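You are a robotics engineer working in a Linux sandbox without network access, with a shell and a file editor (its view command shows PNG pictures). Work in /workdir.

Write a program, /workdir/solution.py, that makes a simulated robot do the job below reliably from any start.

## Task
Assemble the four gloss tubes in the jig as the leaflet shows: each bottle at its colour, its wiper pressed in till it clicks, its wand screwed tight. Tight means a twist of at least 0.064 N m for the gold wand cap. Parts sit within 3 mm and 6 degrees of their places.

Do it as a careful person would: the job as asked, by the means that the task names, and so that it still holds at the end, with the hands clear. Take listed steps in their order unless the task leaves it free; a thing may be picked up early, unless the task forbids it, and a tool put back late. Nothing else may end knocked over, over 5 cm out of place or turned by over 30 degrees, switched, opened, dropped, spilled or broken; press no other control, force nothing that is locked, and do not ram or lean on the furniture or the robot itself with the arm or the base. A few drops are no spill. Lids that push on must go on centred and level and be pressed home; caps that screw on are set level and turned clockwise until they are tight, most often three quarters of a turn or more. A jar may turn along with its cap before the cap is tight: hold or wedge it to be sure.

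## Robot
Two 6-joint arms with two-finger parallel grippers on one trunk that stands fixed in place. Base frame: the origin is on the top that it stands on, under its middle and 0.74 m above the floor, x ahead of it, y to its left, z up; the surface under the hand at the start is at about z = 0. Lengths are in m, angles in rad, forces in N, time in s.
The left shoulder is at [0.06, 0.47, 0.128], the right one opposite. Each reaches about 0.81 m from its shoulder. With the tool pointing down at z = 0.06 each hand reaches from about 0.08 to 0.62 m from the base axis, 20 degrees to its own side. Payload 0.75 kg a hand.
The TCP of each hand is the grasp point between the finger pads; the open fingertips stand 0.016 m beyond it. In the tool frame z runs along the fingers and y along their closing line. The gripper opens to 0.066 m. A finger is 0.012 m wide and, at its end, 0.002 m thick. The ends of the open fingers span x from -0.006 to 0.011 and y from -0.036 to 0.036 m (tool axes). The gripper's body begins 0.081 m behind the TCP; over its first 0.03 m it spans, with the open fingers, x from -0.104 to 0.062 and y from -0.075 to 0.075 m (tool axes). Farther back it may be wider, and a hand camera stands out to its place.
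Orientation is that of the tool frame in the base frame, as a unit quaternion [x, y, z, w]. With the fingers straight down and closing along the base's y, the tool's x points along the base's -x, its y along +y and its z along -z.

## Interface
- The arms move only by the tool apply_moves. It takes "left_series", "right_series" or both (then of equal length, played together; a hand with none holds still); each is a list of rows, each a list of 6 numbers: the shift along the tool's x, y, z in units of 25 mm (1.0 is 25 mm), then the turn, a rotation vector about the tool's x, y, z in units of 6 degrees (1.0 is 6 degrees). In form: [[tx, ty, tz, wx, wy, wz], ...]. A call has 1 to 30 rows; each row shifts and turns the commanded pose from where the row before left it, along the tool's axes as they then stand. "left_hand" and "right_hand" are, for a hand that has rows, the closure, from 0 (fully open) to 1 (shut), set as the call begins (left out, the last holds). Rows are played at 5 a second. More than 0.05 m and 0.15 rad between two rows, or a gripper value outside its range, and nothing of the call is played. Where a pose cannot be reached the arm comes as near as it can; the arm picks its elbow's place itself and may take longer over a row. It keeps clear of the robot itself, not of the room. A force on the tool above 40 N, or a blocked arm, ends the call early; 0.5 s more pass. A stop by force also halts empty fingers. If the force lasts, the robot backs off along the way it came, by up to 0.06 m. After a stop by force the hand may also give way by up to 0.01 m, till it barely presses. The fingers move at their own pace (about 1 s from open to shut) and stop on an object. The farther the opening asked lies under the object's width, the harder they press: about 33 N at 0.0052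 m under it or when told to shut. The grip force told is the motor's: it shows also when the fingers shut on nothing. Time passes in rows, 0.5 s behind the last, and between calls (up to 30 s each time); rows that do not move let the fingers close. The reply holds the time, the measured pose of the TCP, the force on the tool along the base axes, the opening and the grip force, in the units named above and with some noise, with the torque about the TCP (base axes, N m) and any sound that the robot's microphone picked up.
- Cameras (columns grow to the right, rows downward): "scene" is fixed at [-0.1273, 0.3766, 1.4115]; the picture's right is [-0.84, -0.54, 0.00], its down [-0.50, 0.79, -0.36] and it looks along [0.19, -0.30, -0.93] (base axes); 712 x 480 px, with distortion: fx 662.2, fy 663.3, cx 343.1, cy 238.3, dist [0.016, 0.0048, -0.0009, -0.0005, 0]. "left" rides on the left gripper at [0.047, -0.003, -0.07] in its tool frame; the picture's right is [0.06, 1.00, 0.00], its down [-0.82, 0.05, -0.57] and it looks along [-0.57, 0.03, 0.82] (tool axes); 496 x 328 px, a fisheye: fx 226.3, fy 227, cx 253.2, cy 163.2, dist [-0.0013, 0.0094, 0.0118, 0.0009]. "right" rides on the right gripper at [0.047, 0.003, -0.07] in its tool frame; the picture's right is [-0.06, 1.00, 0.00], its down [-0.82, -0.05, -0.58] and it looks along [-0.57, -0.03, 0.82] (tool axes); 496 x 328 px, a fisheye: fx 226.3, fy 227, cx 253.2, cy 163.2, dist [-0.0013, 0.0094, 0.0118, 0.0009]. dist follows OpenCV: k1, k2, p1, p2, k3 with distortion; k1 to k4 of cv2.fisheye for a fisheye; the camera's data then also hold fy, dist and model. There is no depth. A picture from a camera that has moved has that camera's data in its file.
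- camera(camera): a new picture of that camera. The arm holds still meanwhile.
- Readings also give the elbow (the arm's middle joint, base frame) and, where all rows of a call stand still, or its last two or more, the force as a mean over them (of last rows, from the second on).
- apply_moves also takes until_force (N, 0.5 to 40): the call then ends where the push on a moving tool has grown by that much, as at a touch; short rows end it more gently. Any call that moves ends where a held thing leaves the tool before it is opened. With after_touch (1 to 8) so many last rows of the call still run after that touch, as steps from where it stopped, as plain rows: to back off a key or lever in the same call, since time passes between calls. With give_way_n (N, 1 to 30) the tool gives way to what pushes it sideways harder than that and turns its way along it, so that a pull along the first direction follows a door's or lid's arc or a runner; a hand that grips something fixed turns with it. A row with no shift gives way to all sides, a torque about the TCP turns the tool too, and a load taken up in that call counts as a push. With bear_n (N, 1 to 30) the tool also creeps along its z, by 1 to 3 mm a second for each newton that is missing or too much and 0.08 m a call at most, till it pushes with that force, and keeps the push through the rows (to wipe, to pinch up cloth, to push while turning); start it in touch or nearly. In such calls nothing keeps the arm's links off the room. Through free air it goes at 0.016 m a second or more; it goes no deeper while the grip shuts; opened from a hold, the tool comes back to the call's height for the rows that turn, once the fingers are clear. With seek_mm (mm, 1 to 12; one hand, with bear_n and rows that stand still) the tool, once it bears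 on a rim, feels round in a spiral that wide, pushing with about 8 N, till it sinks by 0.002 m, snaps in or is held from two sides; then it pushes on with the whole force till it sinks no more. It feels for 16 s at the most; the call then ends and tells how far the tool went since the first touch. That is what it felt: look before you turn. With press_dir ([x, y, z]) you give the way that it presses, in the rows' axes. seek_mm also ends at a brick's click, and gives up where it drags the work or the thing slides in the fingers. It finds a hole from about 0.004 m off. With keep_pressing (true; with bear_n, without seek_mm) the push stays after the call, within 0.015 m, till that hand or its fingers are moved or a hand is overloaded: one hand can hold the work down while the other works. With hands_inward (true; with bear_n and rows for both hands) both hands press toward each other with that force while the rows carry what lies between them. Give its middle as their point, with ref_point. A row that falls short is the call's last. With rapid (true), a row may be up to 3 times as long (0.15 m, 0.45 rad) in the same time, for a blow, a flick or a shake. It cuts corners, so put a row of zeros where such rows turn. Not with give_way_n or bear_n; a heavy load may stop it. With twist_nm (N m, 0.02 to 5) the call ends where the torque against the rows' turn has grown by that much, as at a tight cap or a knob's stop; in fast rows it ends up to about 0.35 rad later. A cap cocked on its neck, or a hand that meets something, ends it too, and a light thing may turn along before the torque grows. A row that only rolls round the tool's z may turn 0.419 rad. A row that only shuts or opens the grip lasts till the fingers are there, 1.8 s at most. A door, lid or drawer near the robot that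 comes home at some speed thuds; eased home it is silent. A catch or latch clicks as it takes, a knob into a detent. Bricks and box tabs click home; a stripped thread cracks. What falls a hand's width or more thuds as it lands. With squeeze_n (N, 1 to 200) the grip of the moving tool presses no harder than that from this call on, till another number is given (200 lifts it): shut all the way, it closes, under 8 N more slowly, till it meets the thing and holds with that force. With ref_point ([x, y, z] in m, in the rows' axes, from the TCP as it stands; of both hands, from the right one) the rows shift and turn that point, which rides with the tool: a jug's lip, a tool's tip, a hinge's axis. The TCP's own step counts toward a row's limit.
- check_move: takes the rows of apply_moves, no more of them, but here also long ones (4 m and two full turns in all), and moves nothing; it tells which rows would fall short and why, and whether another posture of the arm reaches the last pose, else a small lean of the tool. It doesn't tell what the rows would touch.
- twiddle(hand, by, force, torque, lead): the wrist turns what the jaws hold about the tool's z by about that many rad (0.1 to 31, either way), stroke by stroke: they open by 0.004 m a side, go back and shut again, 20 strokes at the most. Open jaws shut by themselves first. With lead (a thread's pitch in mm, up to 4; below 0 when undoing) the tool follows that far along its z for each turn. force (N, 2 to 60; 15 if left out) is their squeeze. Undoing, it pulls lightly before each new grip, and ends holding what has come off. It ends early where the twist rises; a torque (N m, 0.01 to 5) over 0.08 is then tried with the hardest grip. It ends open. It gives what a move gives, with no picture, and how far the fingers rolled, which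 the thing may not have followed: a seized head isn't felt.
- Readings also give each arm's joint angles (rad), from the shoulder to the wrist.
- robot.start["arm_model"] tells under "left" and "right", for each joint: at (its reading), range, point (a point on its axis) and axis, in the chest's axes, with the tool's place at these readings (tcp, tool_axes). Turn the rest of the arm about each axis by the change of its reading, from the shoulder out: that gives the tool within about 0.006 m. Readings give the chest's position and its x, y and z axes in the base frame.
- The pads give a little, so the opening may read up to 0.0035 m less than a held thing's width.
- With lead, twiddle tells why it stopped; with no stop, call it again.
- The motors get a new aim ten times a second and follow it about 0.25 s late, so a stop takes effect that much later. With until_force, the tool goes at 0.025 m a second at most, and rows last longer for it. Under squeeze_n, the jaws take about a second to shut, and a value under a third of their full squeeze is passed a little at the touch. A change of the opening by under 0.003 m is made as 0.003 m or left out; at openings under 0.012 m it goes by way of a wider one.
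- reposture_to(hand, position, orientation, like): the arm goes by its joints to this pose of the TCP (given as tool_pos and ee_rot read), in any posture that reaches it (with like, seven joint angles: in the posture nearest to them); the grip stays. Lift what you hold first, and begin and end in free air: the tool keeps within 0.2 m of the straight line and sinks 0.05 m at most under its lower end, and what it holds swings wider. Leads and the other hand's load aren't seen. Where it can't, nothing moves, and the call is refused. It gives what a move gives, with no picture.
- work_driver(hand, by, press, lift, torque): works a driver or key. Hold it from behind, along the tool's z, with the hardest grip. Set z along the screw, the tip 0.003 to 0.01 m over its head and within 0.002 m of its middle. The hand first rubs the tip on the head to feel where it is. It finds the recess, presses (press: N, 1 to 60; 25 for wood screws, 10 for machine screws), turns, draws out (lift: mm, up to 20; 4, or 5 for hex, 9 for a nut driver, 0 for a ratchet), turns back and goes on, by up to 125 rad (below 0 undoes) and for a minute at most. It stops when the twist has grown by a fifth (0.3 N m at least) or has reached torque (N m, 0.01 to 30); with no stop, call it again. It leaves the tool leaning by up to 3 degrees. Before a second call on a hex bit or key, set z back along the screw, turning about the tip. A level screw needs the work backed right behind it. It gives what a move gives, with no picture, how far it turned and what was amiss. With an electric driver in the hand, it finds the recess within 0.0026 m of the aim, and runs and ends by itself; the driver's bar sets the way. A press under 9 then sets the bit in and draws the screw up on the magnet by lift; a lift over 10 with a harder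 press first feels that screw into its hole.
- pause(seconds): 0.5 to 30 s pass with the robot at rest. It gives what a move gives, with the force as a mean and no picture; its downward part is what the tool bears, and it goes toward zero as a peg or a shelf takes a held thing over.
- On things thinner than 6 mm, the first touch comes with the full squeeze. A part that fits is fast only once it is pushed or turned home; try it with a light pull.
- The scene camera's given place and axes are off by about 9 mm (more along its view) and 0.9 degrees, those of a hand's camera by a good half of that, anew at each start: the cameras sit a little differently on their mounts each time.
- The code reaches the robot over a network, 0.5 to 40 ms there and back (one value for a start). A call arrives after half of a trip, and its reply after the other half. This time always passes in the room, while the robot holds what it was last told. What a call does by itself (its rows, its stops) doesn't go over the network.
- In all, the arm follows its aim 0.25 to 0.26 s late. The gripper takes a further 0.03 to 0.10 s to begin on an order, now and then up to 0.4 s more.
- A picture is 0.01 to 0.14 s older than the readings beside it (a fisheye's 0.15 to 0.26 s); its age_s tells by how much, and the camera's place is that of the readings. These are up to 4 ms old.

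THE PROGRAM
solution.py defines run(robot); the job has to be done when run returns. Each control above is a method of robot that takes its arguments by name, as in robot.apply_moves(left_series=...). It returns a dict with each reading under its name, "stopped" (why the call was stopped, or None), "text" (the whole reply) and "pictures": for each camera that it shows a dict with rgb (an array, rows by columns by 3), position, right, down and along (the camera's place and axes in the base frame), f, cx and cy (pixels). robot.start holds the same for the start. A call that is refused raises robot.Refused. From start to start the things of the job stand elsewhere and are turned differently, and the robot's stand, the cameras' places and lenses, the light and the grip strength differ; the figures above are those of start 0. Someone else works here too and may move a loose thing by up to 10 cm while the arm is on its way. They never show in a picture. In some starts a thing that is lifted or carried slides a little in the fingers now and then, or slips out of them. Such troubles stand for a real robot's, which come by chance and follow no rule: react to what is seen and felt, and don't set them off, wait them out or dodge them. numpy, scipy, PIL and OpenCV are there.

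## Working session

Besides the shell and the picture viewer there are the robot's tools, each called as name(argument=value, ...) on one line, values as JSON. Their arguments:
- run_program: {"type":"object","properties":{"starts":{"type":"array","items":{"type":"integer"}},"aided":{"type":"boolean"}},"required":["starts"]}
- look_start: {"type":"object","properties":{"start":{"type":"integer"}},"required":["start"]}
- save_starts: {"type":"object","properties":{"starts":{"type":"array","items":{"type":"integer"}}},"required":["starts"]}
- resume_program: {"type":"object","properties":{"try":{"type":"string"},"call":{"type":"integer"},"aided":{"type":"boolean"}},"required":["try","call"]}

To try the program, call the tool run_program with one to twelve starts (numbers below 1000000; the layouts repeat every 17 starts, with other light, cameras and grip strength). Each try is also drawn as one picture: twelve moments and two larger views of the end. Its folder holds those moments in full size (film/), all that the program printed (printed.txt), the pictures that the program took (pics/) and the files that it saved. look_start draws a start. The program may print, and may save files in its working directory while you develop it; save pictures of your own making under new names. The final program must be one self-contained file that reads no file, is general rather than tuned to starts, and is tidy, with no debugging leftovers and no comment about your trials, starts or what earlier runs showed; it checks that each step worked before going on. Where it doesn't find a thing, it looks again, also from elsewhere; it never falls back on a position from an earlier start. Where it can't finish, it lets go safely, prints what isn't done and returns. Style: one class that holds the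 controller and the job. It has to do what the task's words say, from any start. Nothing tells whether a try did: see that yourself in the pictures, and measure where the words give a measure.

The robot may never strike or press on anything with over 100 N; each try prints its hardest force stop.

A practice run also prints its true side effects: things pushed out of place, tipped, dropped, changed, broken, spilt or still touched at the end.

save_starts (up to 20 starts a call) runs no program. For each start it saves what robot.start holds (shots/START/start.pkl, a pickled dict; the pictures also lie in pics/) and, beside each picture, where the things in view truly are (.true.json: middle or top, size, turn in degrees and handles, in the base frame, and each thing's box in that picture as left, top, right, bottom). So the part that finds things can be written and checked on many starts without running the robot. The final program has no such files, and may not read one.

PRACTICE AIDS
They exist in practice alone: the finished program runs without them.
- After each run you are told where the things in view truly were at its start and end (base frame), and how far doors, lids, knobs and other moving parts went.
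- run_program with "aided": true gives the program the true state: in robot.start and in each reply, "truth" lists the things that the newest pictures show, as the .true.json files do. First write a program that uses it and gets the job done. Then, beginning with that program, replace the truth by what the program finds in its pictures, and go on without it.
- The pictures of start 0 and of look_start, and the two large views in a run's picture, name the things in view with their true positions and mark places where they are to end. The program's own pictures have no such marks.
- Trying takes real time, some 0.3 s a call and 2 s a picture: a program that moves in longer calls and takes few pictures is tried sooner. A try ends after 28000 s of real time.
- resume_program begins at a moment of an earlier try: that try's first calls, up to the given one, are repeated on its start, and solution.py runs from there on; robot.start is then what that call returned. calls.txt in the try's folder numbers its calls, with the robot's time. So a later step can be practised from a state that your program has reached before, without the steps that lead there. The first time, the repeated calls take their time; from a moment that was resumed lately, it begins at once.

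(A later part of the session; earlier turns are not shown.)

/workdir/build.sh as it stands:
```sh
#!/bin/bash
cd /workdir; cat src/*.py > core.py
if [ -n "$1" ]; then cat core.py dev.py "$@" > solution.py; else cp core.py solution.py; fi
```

```bash
cd /workdir && cat src/70_job.py; cat dev.py; cat j0.py; cat j1.py
```

```text
    # ------------------------------------------------------------ handling

    def foot(self, colour):
        return self.jig.pose @ pose(POCKETS[colour])

    def set_stage(self, colour, stage):
        self.stages[colour] = stage
        self.jig.pieces = SHAPES["jig"] + [piece for colour, stage in self.stages.items()
                                           for piece in moved(assembled(parts_of(colour, stage)), POCKETS[colour])]

    def tip(self, hand):
        """The end of the held part that goes in first, in the tool frame."""
        held = self.arms[hand].held
        return spot(held.grip, HANDLING[held.kind].foot * UP)

    def go_over(self, hand, T, rise, point=PAD, **options):
        """Brings the tool exactly over T: first across, then down."""
        T = raised(T, rise)
        drop = max(self.tool(hand)[2, 3] - T[2, 3], 0)
        if np.abs(self.posture(hand, T) - self.joints(hand)).max() > 0.5:
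            self.travel(hand, self.posture(hand, raised(T, drop)))
        if not self.glide(hand, *raised(T, [drop, 0] if drop > 25 * MM else [0])):
            raise Setback("the %s arm was stopped" % hand)
        self.settle(hand, T, point, **options)

    def rise(self, hand, height):
        """Lifts the tool straight up, as far as the arm reaches."""
        postures = self.posture(hand, raised(self.tool(hand), np.linspace(0, height, int(height / (20 * MM)) + 2)))
        limit = min(joint_room(postures[0]), 0) - 0.08
        reachable = list(itertools.takewhile(lambda q: joint_room(q) > limit, postures[1:]))
        self.follow(hand, reachable or postures[:1], learn=False)

    def take(self, part, grasp):
        """Picks a part up, looking at it twice on the way down."""
        hand, way = grasp.hand, HANDLING[part.kind]
        self.park(OTHER[hand])
        self.travel(hand, grasp.top, grasp.hold.opening)
        view = self.look(hand)
        if not self.see_again(view, part):
            self.lose(part)
        self.see_surroundings(view, part)
        takes = self.choices(hand, part.kind, part.pose, LIFT, ignore=part, stay=2)
        grasp = self.best_grasp(hand, part.kind, takes, grasp.leaves)
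        if np.isinf(grasp.cost):
            raise Setback("there is no room to take the %s" % NAMES[part.kind])
        if abs(grasp.hold.opening - self.opening(hand)) > 3 * MM:
            self.fingers(hand, grasp.hold.opening)
        relative = inv(part.pose) @ grasp.tool
        aside = self.sidestep(hand, grasp.tool, np.linspace(way.clear, LIFT[-1], 5), grasp.hold.opening, part)
        self.go_over(hand, aside @ grasp.tool, way.clear + 3 * MM, slack=(1.5 * MM, 2 * MM))
        if not self.see_again(self.look(hand), part, (-2.5 * MM, 0, 2.5 * MM)):
            self.lose(part)
        caught = part.kind == "wiper" and middle(part.kind, part.pose)[2] > 79 * MM
        tool = raised(part.pose @ relative, 1.5 * MM * caught)  # the fingers must not take the bottle's neck along
        self.go_over(hand, tool, way.clear)
        arrived, short = self.glide(hand, tool, learn=False), -self.miss(hand, tool)[2]
        if not arrived or short > 5 * MM:
            raise Setback("the fingers met something beside the %s" % NAMES[part.kind])
        self.settle(hand, raised(tool, short * (short > 2.5 * MM)), slack=(MM, 1.2 * MM), tries=2)
        self.relax(hand)
        self.fingers(hand, 0, squeeze_n=way.squeeze)
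        width = self.opening(hand) + 0.85 * MM  # the pads give a little
        if abs(width - grasp.hold.width) > (2.05 + 0.8 * min(self.tries, 3)) * MM:
            self.fingers(hand, grasp.hold.opening)
            self.lose(part, "is not between the fingers")
        offset = self.miss(hand, part.pose @ relative, grasp.hold.point)[:3] @ tool[:3, :3]
        offset[Y] = 0  # the fingers centre it between them
        self.things = [thing for thing in self.things if thing is not part]
        self.arms[hand].held, part.hold, part.grip = part, grasp.hold, pose(offset) @ inv(grasp.hold.tool)
        part.doubts = int(caught)  # its tilt isn't known well enough to put it straight back
        self.rise(hand, LIFT[-1])
        self.feel_held(hand)

    def best_release(self, hand, places, rises, stay=0.1):
        """The best tool pose for leaving the held part in one of some poses, or None."""
        held = self.arms[hand].held
        if not places:
            return None
        tools = np.concatenate([T @ yaws(HANDLING[held.kind].step) @ inv(held.grip) for T in places])
        cost = self.approaches(hand, tools, rises, (held.hold.opening, held.hold.width), stay=stay).cost
        cost += 3 * norm(tools[:, :3, 3] - self.tool(hand)[:3, 3], axis=1)
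        return tools[np.argmin(cost)] if np.isfinite(cost.min()) else None

    def let_go(self, hand, rise):
        arm = self.arms[hand]
        self.relax(hand)
        self.feel_held(hand)
        self.fingers(hand, arm.held.hold.opening)
        part, arm.held = arm.held, None
        self.rise(hand, rise)
        return part

    def put_down(self, hand, places=None):
        """Sets the held part on the bare mat: in a way that it can rest in, or else as near to upright as it goes."""
        held, near = self.arms[hand].held, self.tool(hand)[:3, 3] * [1, 1, 0]
        tool = self.best_release(hand, places or self.resting_places(held.kind, near), LIFT)
        steady = tool is not None
        for T in sorted(pose(R=turn(Y, np.array([-35, 0, 35]) * DEG) @ TOOL_DOWN) @ held.grip, key=lambda T: -T[2, 2]):
            if tool is None:
                lowest = min(place(T, piece.edges[:, 0])[:, 2].min() for piece in held.pieces)
                places = self.resting_places(held.kind, near, yaws(90) @ raised(T, -lowest))
                tool = self.best_release(hand, places, LIFT)
        if tool is None:
            raise Setback("there is no place to set the %s down" % NAMES[held.kind])
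        self.park(OTHER[hand])
        self.travel(hand, self.posture(hand, raised(tool, LIFT[-1])))
        T = tool @ held.grip
        self.see_in_hand(self.look(hand), before_mat=True)
        tool = T @ inv(held.grip)
        self.go_over(hand, tool, 10 * MM)
        self.glide(hand, raised(tool, -1.5 * MM), step=4 * MM, learn=False)
        self.let_go(hand, LIFT[-1])
        held.pose = T
        self.things.append(held)
        if held.doubts or not steady:  # see how it has come to rest
            held.seen = False
            self.hints.append((held.kind, middle(held.kind, T)))
            self.follow_hints()
        held.doubts = 0

    def clear_out(self, parts):
        """Moves one of some parts that lie awkwardly, or else a part that hems them in, to the open mat."""
        centres = np.array([middle(part.kind, part.pose) for part in parts])
        loose = [thing for thing in self.things if thing.seen and thing.kind not in FURNITURE
                 and distance(centres, thing.pieces, thing.pose).min() < 45 * MM]
        grasps = [(part, self.best_grasp(hand, part.kind, self.choices(hand, part.kind, part.pose, LIFT, ignore=part)))
                  for part in loose for hand in SIDE]
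        part, grasp = min(grasps, key=lambda pair: pair[1].cost + pair[0].doubts + 6 * (pair[0].kind != parts[0].kind))
        if np.isinf(grasp.cost):
            for part in parts:
                part.seen = False
            raise Setback("no %s can be taken where it lies" % NAMES[parts[0].kind])
        self.take(part, grasp)
        self.put_down(grasp.hand)

    def fetch(self, kind, seat, rises):
        """Gets a part of a kind into a hand so that it can go to its seat, by way of the mat if it must."""
        if not any(thing.kind == kind and thing.seen for thing in self.things):
            self.look_everywhere()
            self.follow_hints()
        parts = [thing for thing in self.things if thing.kind == kind and thing.seen]
        if not parts:
            raise Setback("no %s is in sight" % NAMES[kind])
        caught = next((part for part in parts if norm(middle(kind, part.pose) - seat[:3, 3]) < 20 * MM), None)
        parts = [caught] if caught else parts
        leaves = {hand: self.choices(hand, kind, seat, rises, ignore=caught) for hand in SIDE}
        if all(np.isinf(leave.cost).all() for hand in SIDE for leave in leaves[hand]):
            raise Setback("no hand can bring a %s to its place" % NAMES[kind])
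        takes = [(part, hand, self.choices(hand, kind, part.pose, LIFT, ignore=part))
                 for part in parts for hand in SIDE]
        part, grasp = min(((part, self.best_grasp(hand, kind, take, leaves[hand])) for part, hand, take in takes),
                          key=lambda pair: pair[1].cost + pair[0].doubts)
        cost, relay = grasp.cost, None
        for T in self.resting_places(kind, (middle(kind, part.pose) + seat[:3, 3]) * [0.5, 0.5, 0]) if cost > 7 else []:
            halfway = {hand: self.choices(hand, kind, T, LIFT) for hand in SIDE}
            onward = min(self.best_grasp(hand, kind, halfway[hand], leaves[hand]).cost for hand in SIDE)
            for other, hand, take in takes if onward < 5 else []:
                first = self.best_grasp(hand, kind, take, halfway[hand])
                if first.cost + onward < cost + (0 if relay is not None else 3):
                    cost, part, grasp, relay = first.cost + onward, other, first, T
            if relay is not None and cost < 8:
                break
        if np.isinf(cost):
            self.clear_out(parts)
            return
        self.take(part, grasp)
        if relay is not None:
            self.put_down(grasp.hand, [relay])

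    def lower(self, hand, tool, way):
        """Feels the held part down to its seat; where it lands on the rim, it tries a little to each side."""
        tip, ahead = self.tip(hand), unit(tool[:3, 0] * [1, 1, 0])
        for shift in [0 * UP, *(2.5 * MM * turn(Z, np.array([0, 180, 60, 240, 120, 300]) * DEG) @ ahead)]:
            T = pose(shift) @ tool
            self.go_over(hand, T, way.entry + 7 * MM, tip)
            self.go_over(hand, T, way.entry + 2 * MM, tip, slack=(1.1 * MM, 2 * MM), tries=3)
            for rise in way.way_in:
                moving = self.glide(hand, raised(T, rise), step=6 * MM, learn=False)
                self.feel_held(hand)
                height = -self.miss(hand, T, tip)[2]
                if not moving or height > rise + 3.5 * MM:
                    break
            if height < way.home:
                return True
            self.rise(hand, way.entry + 7 * MM - height)
        return False

    def insert(self, colour):
        """Takes a tube to its next stage by putting in its bottle, its wiper or its wand."""
        stage = self.stages[colour] + 1
        kind, height = parts_of(colour, stage)[-1]
        way, seat = HANDLING[kind], raised(self.foot(colour), height)
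        rises = np.linspace(way.way_in[-1] + 7 * MM, way.entry + 45 * MM, 5)
        for hand, arm in self.arms.items():
            held = arm.held
            if held and (held.kind != kind or held.doubts or self.best_release(hand, [seat], rises) is None):
                self.put_down(hand)
        hand = next((hand for hand, arm in self.arms.items() if arm.held), None)
        if hand is None:
            self.fetch(kind, seat, rises)
            return
        held = self.arms[hand].held
        self.park(OTHER[hand])

        def release(stay):
            tool = self.best_release(hand, [seat], rises, stay)
            if tool is None:
                held.doubts += 1
                raise Setback("the %s has slid in the fingers" % NAMES[kind])
            return tool

        if kind == "wand" or self.tries:  # a wand's white stem hardly shows against the jig
            self.travel(hand, self.before_mat(hand, raised(release(0.1), rises[-1])))
            if not self.see_in_hand(self.look(hand), before_mat=True):
                held.doubts += 1
                raise Setback("the %s doesn't show clearly in the fingers" % NAMES[kind])
        self.travel(hand, self.posture(hand, raised(release(0.1), rises[-1])))
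        for looks in range(4):
            view = self.look(hand)
            if not self.see_in_hand(view) and not self.tries:
                raise Setback("the %s may have slid in the fingers" % NAMES[kind])
            seat = self.see_tube(view, colour) @ pose(height * UP)
            tool, tip = release(3), self.tip(hand)
            if looks and norm(self.miss(hand, tool, tip)[:2]) < 3 * MM:
                break
            self.go_over(hand, tool, way.entry + 10 * MM, tip, slack=(1.5 * MM, 2 * MM))
        clicks = self.clicks
        if not self.lower(hand, tool, way):
            held.doubts += 1
            raise Setback("the %s doesn't go in" % NAMES[kind])
        self.let_go(hand, way.clear + 20 * MM)
        self.set_stage(colour, WIPER_HOME if kind == "wiper" and self.clicks > clicks else stage)
        self.check_tube(self.look(hand), colour)

    def come_down_on(self, colour, height, point, opening):
        """Brings the better placed hand over a tube. Gives the hand, and its pose with a point of it at a height."""
        def options(foot):
            return foot @ pose(height * UP) @ yaws(15) @ pose(R=TOOL_DOWN) @ pose(-point)

        rises = np.array([4, 10, 40]) * MM
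        hand, ways = min(((hand, self.approaches(hand, options(self.foot(colour)), rises, opening)) for hand in SIDE),
                         key=lambda pair: pair[1].cost.min())
        if np.isinf(ways.cost.min()):
            raise Setback("no hand gets straight over the %s tube" % colour)
        i = np.argmin(ways.cost + self.random.uniform(0, self.tries, len(ways.cost)))
        self.park(OTHER[hand])
        self.travel(hand, ways.tops[i], 40 * MM)
        foot = self.check_tube(self.look(hand), colour)
        self.go_over(hand, options(foot)[i], 20 * MM, point, slack=(1.5 * MM, 2 * MM))
        return hand, options(self.see_tube(self.look(hand), colour))[i]

    def press(self, colour):
        """Pushes a wiper's flange down with both fingertips until it clicks."""
        hand, tool = self.come_down_on(colour, seat_height(colour, WIPER_IN) + WIPER_TOP, PAD, 10 * MM)
        self.fingers(hand, 9.5 * MM)
        self.go_over(hand, tool, 5 * MM)
        clicks = self.clicks
        for depth in np.array([0, 6, 11, 15, 19, 23, 27, 31]) * MM:
            if not self.glide(hand, raised(tool, -depth), step=1, learn=False) or self.clicks > clicks:
                break
        self.rise(hand, 40 * MM)
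        if self.clicks == clicks:
            raise Setback("the %s tube's wiper didn't click" % colour)
        self.set_stage(colour, WIPER_HOME)

    def twist(self, hand):
        """The torque that resists a clockwise turn of the hand."""
        return self.reading[hand + "_moment"][2]

    def free_roll(self, hand, tool, opening):
        """The angles between which the hand can roll about a pose without touching anything."""
        rolls = np.arange(-2.8, 2.81, 0.1) + SIDE[hand] * self.posture(hand, tool)[5]
        blocked = self.clearance(hand, self.posture(hand, tool @ pose(R=turn(Z, rolls))), opening) <= MM
        return (rolls[blocked & (rolls < 0)].max(initial=rolls[0] - 0.1) + 0.1,
                rolls[blocked & (rolls > 0)].min(initial=rolls[-1] + 0.1) - 0.1)

    def screw(self, colour):
        """Turns a wand's cap clockwise, stroke by stroke, until the twist shows that it is tight."""
        opening, axis = 37 * MM, np.zeros(3)
        hand, tool = self.come_down_on(colour, seat_height(colour, WAND_IN) + CAP_TOP - MM, axis, opening)
        first, last = self.free_roll(hand, tool, opening)
        self.go_over(hand, tool, 0, axis)
        begin, turned, tight, friction = self.joints(hand)[5], 0.0, False, []

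        def angle():
            return SIDE[hand] * (begin - self.joints(hand)[5])

        def on_cap():
            return 17 * MM < self.opening(hand) < 24 * MM

        while not tight and turned < 7 * np.pi and last - first > 0.8:
            self.fingers(hand, opening)
            self.roll(hand, first - angle())
            for _ in range(2):
                self.roll(hand, 0.05)
                friction.append(self.twist(hand))
            sunk = min(turned, 4 * np.pi) * LEAD
            self.settle(hand, tool @ pose(sunk * UP, turn(Z, angle())), axis, (MM, 1.5 * MM), 3)
            self.fingers(hand, 0, squeeze_n=22 + 4 * min(self.tries, 4))  # they slip before the thread can strip
            twists = np.zeros(5)
            while not tight and angle() < last - 0.1 and on_cap():
                step = 0.1 if twists[-2:].max() > TIGHT_TWIST else min(last - angle(), 0.33)
                self.roll(hand, step, step * LEAD)
                turned += step
                twists = np.r_[twists[1:], self.twist(hand) - np.mean(friction)]
                tight = twists.min() > TIGHT_TWIST and twists.mean() > 1.6 * TIGHT_TWIST
            if not on_cap():
                break
        if tight and turned < 2 * np.pi and not self.tries:  # so soon, it may sit cocked: take the stroke back
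            self.roll(hand, first - angle(), (first - angle()) * LEAD)
            tight = False
        self.fingers(hand, opening)
        self.rise(hand, 45 * MM)
        if not tight:
            raise Setback("the %s tube's cap didn't come tight" % colour)
        self.set_stage(colour, TIGHT)
        if not self.cap_is_down(self.look(hand), colour):
            self.set_stage(colour, WAND_IN)
            raise Setback("the %s tube's cap isn't down" % colour)

    # ------------------------------------------------------------ the whole job

    def prepare(self):
        """Calibrates, and finds the furniture and the parts."""
        for hand in sorted(SIDE, key=lambda hand: -abs(self.tool(hand)[1, 3])):
            self.park(hand)
        self.calibrate(0.03 * bool(self.tries))
        self.hints = self.take_stock(self.views)
        if not all(thing.seen for thing in self.things if thing.kind in FURNITURE):
            self.look_everywhere()
        leaflet = self.things[FURNITURE.index("leaflet")]
        back = leaflet.pose[0, 3] + 0.14 if leaflet.seen else self.jig.pose[0, 3] + 0.4
        self.fixtures = [*FIXTURES, wall(back / MM)]  # nothing behind the leaflet is known to be free

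    def advance(self, colour):
        """Works on a tube until it is at its next stage."""
        stage = self.stages[colour]
        self.follow_hints()
        self.note_clutter()
        if not self.jig.seen:
            self.look_everywhere()
        if not self.jig.seen:
            raise Setback("the jig is not in sight")
        if stage in (WIPER_IN, WAND_IN):
            self.empty_hands()
            (self.press if stage == WIPER_IN else self.screw)(colour)
        for _ in range(5):
            if self.stages[colour] == stage:
                self.insert(colour)

    def empty_hands(self):
        for hand, arm in self.arms.items():
            if arm.held:
                self.put_down(hand)

    def recover(self):
        """After a setback: notes what has slipped from the fingers, and lifts the hands away from the work."""
        for hand, arm in self.arms.items():
            if arm.held:
                with contextlib.suppress(Setback):
                    self.feel_held(hand)
            lowest = place(self.tool(hand), [PAD, self.tip(hand)] if arm.held else [PAD])[:, 2].min()
            if lowest < 0.12:
                self.rise(hand, 0.125 - lowest)

    def attempt(self, step, *arguments):
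        """Runs a step, and tells whether it went without a setback."""
        try:
            step(*arguments)
            return True
        except (Setback, self.robot.Refused) as setback:
            print("Setback:", setback)
        with contextlib.suppress(Setback, self.robot.Refused):
            self.recover()
        return False

    def run(self):
        """Takes all the tubes through one stage after the other, as the leaflet does."""
        ready, failures = False, collections.Counter()
        while not ready and self.tries < 3:
            ready = self.attempt(self.prepare)
            self.tries += 1
        while ready:
            pending = [(colour, stage) for colour, stage in self.stages.items()
                       if stage < TIGHT and failures[colour, stage] < PATIENCE]
            if not pending:
                break
            colour, stage = min(pending, key=lambda step: (step[1], failures[step] // 3))
            self.tries = failures[colour, stage]
            self.attempt(self.advance, colour)
            failures[colour, stage] += self.stages[colour] <= stage
        self.attempt(self.empty_hands)
        for hand in SIDE:
            self.attempt(self.park, hand)
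        for colour, stage in self.stages.items():
            print("The %s tube is %s." % (colour, "finished" if stage == TIGHT else "not finished: " + TO_DO[stage]))


def run(robot):
    GlossTubeJob(robot).run()


# ---- development harness (not part of the final program)
import pickle, time, traceback, copy, functools
class Recorder:
    def __init__(s,robot):
        s._r=robot; s.start=robot.start; s.Refused=robot.Refused; s.log=[('start',{},s.slim(robot.start),None)]; s.truth=robot.start.get('truth'); s.job=None
        s.snaps=[]; s.t=0; s.depth=0; s.fits=[]; s.t0=time.process_time()
    def slim(s,r):
        r=dict(r); r['pictures']={k:{a:b for a,b in p.items() if a!='rgb'} for k,p in (r.get('pictures') or {}).items()}; return r
    def __getattr__(s,name):
        def call(**kw):
            try: r=getattr(s._r,name)(**kw)
            except s.Refused as e: s.note('# REFUSED',name,str(e)[:200]); raise
            if r.get('truth'): s.truth=r['truth']
            s.log.append((name,kw,s.slim(r),None)); s.t=r.get('t',s.t)
            for p in (r.get('pictures') or {}).values(): p['call']=len(s.log)-1
            if name!='camera':
                extra=[l for l in r['text'].split('\n') if not l.startswith(('t:','left_','right_','chest','stops so')) and 'allow a turn' not in l]
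                if r.get('stopped') or extra: s.note('#',r['stopped'],extra)
            return r
        return call
    def note(s,*a):
        with open('dev.txt','a') as f: print('%4d %4.0f %4.0f'%(len(s.log)-1,s.t,time.process_time()-s.t0),'  '*s.depth,*a,file=f)
import numpy as np
def small_view(v): return Record(hand=v.hand,joints=v.joints,opening=v.opening,lens={a:b for a,b in v.lens.items() if a!='rgb'})
def state_of(job):
    def thing(t): return {k:v for k,v in vars(t).items() if k!='pieces'}
    return copy.deepcopy(dict(arms={h:{**vars(a),'held':thing(a.held) if a.held else None} for h,a in job.arms.items()},things=[thing(t) for t in job.things],
        stages=job.stages,fixtures=job.fixtures[-1].middle[0] if len(job.fixtures)==len(FIXTURES)+1 else None,clutter=job.clutter.astype('f2'),views=[small_view(v) for v in job.views],tries=job.tries,hints=job.hints,clicks=job.clicks,
        reading={k:v for k,v in job.reading.items() if k not in('pictures','truth','arm_model')}))
CENTRE={'wiper':.00625,'wand':-.0125,'jig':.017,'rack':.034,'board':.008,'leaflet':.133}
def versus(rec,kind,T):
    "estimate minus truth, mm"
    c=spot(T,[0,0,CENTRE.get(kind,.0365)]); key={'wand':'wand cap','wiper':'wiper','rack':'rack','jig':'jig','board':'board','leaflet':'leaflet'}.get(kind,kind+' gloss')
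    L=[t for t in rec.truth or [] if key in t['name']]
    if not L: return 'at %s'%(c*1e3)
    t=min(L,key=lambda t:norm(t['centre']-c)); s='err %s tilt %.0f/%.0f'%((c-t['centre'])*1e3,np.degrees(np.arccos(np.clip(T[2,2],-1,1))),t['tilt'])
    if kind in COLOURS or kind in FURNITURE: s+=' yaw %.1f'%((np.degrees(np.arctan2(T[1,0],T[0,0]))-t['yaw']+45)%90-45)
    return s
def instrument(job,rec):
    g=globals(); plain=g['fit']
    def fit_(*a,**k): r=plain(*a,**k); rec.fits.append(r); return r
    g['fit']=fit_
    def show(a):
        if isinstance(a,str): return a
        if isinstance(a,Record) and hasattr(a,'kind'): return '%s@%s'%(a.kind,None if a.pose is None else np.round(middle(a.kind,a.pose)*1e3))
        if isinstance(a,Record) and hasattr(a,'hold'):
            return '%s a%.0f h%.0f o%.0f lean%.0f side%.0f c%.1f'%(a.hand,np.degrees(np.arccos(-a.hold.tool[2,2])),spot(a.hold.tool,a.hold.point)[2]*1e3,a.hold.opening*1e3,np.degrees(np.arccos(-a.tool[2,2])),np.degrees(np.arcsin(a.tool[2,1])),a.cost)
        return ''
    def wrap(name,after=None,enter=False,snap=False):
        f=getattr(job,name,None)
        if f is None: return
        def w(*a,**k):
            if enter: rec.note(name,*filter(None,map(show,a)))
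            if snap:
                rec.snaps.append((len(rec.log)-1,name,state_of(job),[small_view(x) if hasattr(x,'lens') else ('thing',[t is x for t in job.things].index(True)) if any(t is x for t in job.things) else x if isinstance(x,(str,int,float,tuple,np.ndarray)) else None for x in a]))
            n=len(rec.fits); rec.depth+=enter
            try: r=f(*a,**k)
            except Setback as e:
                if enter or after: rec.note('!!',name,e,'shares',np.round([100*x.share for x in rec.fits[n:]][-9:]) if after else '')
                raise
            finally: rec.depth-=enter
            if after:
                F=rec.fits[n:]; b=max(F,key=lambda x:x.share) if F else None
                rec.note(name,after(r,*a),'sh %.2f/%d last %.2f/%d n%d'%(b.share,b.shown,F[-1].share,F[-1].shown,len(F)) if F else '')
            if not rec.depth or name in('take_stock',): del rec.fits[:]
            return r
        setattr(job,name,w)
    for n in ('advance',): wrap(n,enter=True,snap=True)
    for n in ('prepare','take','put_down','fetch','press','screw','recover','look_everywhere','lower','clear_out'): wrap(n,enter=True)
    H=lambda v:job.arms[v.hand].held
    wrap('calibrate',lambda r,*a:' '.join('%s off %s mount %s'%(h,x.offset*1e3,(x.mount[:3,3]-CAMERA_MOUNT[h][:3,3])*1e3) for h,x in job.arms.items())+' jig '+versus(rec,'jig',job.jig.pose))
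    wrap('take_stock',lambda r,*a:'missing %s hints %s'%([t.kind for t in job.things if not t.seen],[(k,c*1e3) for k,c in r]),snap=True)
    wrap('see_again',lambda r,v,t,*a:'%s %s %s'%(t.kind,r,versus(rec,t.kind,t.pose)),snap=True)
    def in_hand(r,v,*a):
        h=H(v); d=h.grip@h.hold.tool; return '%s '%r+'%s slid %s %s | %s w%.1f'%(h.kind,(spot(d,h.hold.point)-h.hold.point)*1e3,np.degrees(rotvec(d[:3,:3])),versus(rec,h.kind,v.tool@h.grip),v.opening*1e3)
    wrap('see_in_hand',in_hand,snap=True)
    wrap('see_tube',lambda r,v,c:'%s %s'%(c,versus(rec,c,r) if job.stages[c] else versus(rec,'jig',job.jig.pose)),snap=True)
    wrap('seated',lambda r,v,c,f,s:'%s %s %s'%(c,s,r),snap=True)
    wrap('cap_is_down',lambda r,v,c:'%s %s'%(c,r),snap=True)
    wrap('see_wiper',lambda r,v,f:'sh %.2f %s'%(r.share,versus(rec,'wiper',r.pose)),snap=True)
    wrap('settle',lambda r,h,T,p=PAD,*a:'%s'%(job.miss(h,T,p)/MM_DEG))
    wrap('fingers',lambda r,h,o:'%.0f -> %.1f'%(o*1e3,job.opening(h)*1e3))
    wrap('roll',lambda r,h,a,*x:'%.2f %s q6 %.2f twist %.2f'%(a,r,job.joints(h)[5],job.twist(h)))
    glide=job.glide
    def glide_(h,T,*a,**k):
        r=glide(h,T,*a,**k)
        if k.get('learn') is False: rec.note('push',r,job.miss(h,T)[:3]*1e3,'F',np.array(job.reading[h+'_ft_force']))
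        return r
    job.glide=glide_
def run(robot):
    np.set_printoptions(precision=1,suppress=True,linewidth=250)
    rec=Recorder(robot); job=GlossTubeJob(rec); rec.job=job; instrument(job,rec)
    try: main(job,rec)
    except Exception: rec.note(traceback.format_exc()); raise
    finally:
        rec.snaps.append((len(rec.log)-1,'end',state_of(job),[])); rec.note('end')
        pickle.dump(rec.log,open('log.pkl','wb')); pickle.dump(rec.snaps,open('snaps.pkl','wb'))
def main(job,rec): job.run()
def main(job,rec):
    "fault injection"
    rng=np.random.default_rng(int(abs(rec.start['left_tool_pos'][0]*1e4+rec.start['right_tool_pos'][1]*1e6))+SEED)
    plan={k:(int(rng.integers(4)),rng.uniform(0,1)) for k,p in ODDS.items() if rng.uniform()<p}; rec.note('FAULTS',plan)
    def due(key,stage): return key in plan and sum(s>=stage for s in job.stages.values())==plan[key][0]
    play,lower,travel,insert=job.play,job.lower,job.travel,job.insert; state=Record(travelling=False)
    def travel_(*a,**k):
        state.travelling=True
        try: return travel(*a,**k)
        finally: state.travelling=False
    def play_(hand,aims,**o):
        held=job.arms[hand].held
        if held and state.travelling:
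            key='bottle' if held.kind in COLOURS else held.kind
            if due(key,{'bottle':1,'wiper':2,'wand':4}[key]):
                k=int(plan.pop(key)[1]*max(len(aims)-5,0))
                if k: play(hand,aims[:k],**o)
                rec.note('DROP',held.kind,job.tool(hand)[:3,3]*1e3)
                play(hand,aims[k:k+3],**{hand+'_hand':1-(held.hold.width+.012)/FULL_OPENING}); job.fingers(hand,0); return False
        return play(hand,aims,**o)
    def lower_(hand,tool,way):
        if job.arms[hand].held.kind=='wiper' and due('shallow',2):
            u=plan.pop('shallow')[1]; rec.note('SHALLOW',u); T=pose(2.2*MM*turn(Z,u*6.28)[:,0])@tool
            job.go_over(hand,T,way.entry+4*MM); job.glide(hand,raised(T,9*MM),learn=False); return True
        return lower(hand,tool,way)
    def insert_(colour):
        if due('jig',1) and any(a.held for a in job.arms.values()):
            u=plan.pop('jig')[1]; rec.note('JIG MOVED',u); job.jig.pose=pose(.07*turn(Z,u*6.28)[:,0])@job.jig.pose@pose(R=turn(Z,.2))
        return insert(colour)
    job.play,job.lower,job.travel,job.insert=play_,lower_,travel_,insert_
    job.run()
SEED=2; ODDS=dict(bottle=.5,wiper=.8,wand=1,shallow=.6,jig=.2)
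```

```bash
cd /workdir && ./build.sh && cat > chk.py <<'E'
import ast,builtins,re,collections
src=open('core.py').read(); t=ast.parse(src)
import importlib,core
g=set(vars(core))|set(dir(builtins))
import symtable
def walk(s):
    for y in s.get_symbols():
        if y.is_global() and y.is_referenced() and y.get_name() not in g: print('undefined',y.get_name(),s.get_name())
        if s.get_type()=='function' and y.is_local() and not y.is_referenced() and not y.get_name().startswith(('_','.')):
            used=any(y.get_name() in [z.get_name() for z in c.get_symbols() if z.is_free()] for c in s.get_children())
            if not used: print('unused local',y.get_name(),s.get_name())
    for c in s.get_children(): walk(c)
walk(symtable.symtable(src,'core.py','exec'))
words=collections.Counter(re.findall(r'\w+',src))
for n in list(vars(core))+list(vars(core.GlossTubeJob)):
    if not n.startswith('__') and words[n]<2: print('once',n)
attrs=set(re.findall(r'self\.(\w+)',src)); have=set(vars(core.GlossTubeJob))|set(re.findall(r'self\.(\w+)\s*(?:=|,)',src))
print('attrs',attrs-have)
E
OMP_NUM_THREADS=1 python chk.py; cp -r src src_018; ./build.sh j0.py
```

```text
undefined hand top
undefined side top
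undefined y top
undefined colour top
undefined kind top
undefined shoulder top
unused local elbow arm_balls
unused local wrist arm_balls
unused local elbow shoulder_load
unused local one solid
unused local two solid
unused local shift moved
unused local ring pad_pieces
unused local width holds
unused local cost holds
unused local point holds
unused local total cue_images
unused local lit cue_images
unused local views blobs
unused local cue blobs
unused local others best_views
unused local points best_views
unused local agreeing adjust
unused local step glide
unused local left_out known
unused local left travel
unused local things before_mat
unused local rays before_mat
unused local self choices
unused local hand choices
unused local T choices
unused local rises choices
unused local options choices
unused local target calibrate
unused local kind missing
unused local shifts see_again
unused local foot see_wiper
unused local others see_wiper
unused local spread see_wiper
unused local self bare
unused local centres clear_out
unused local rises fetch
attrs set()
```

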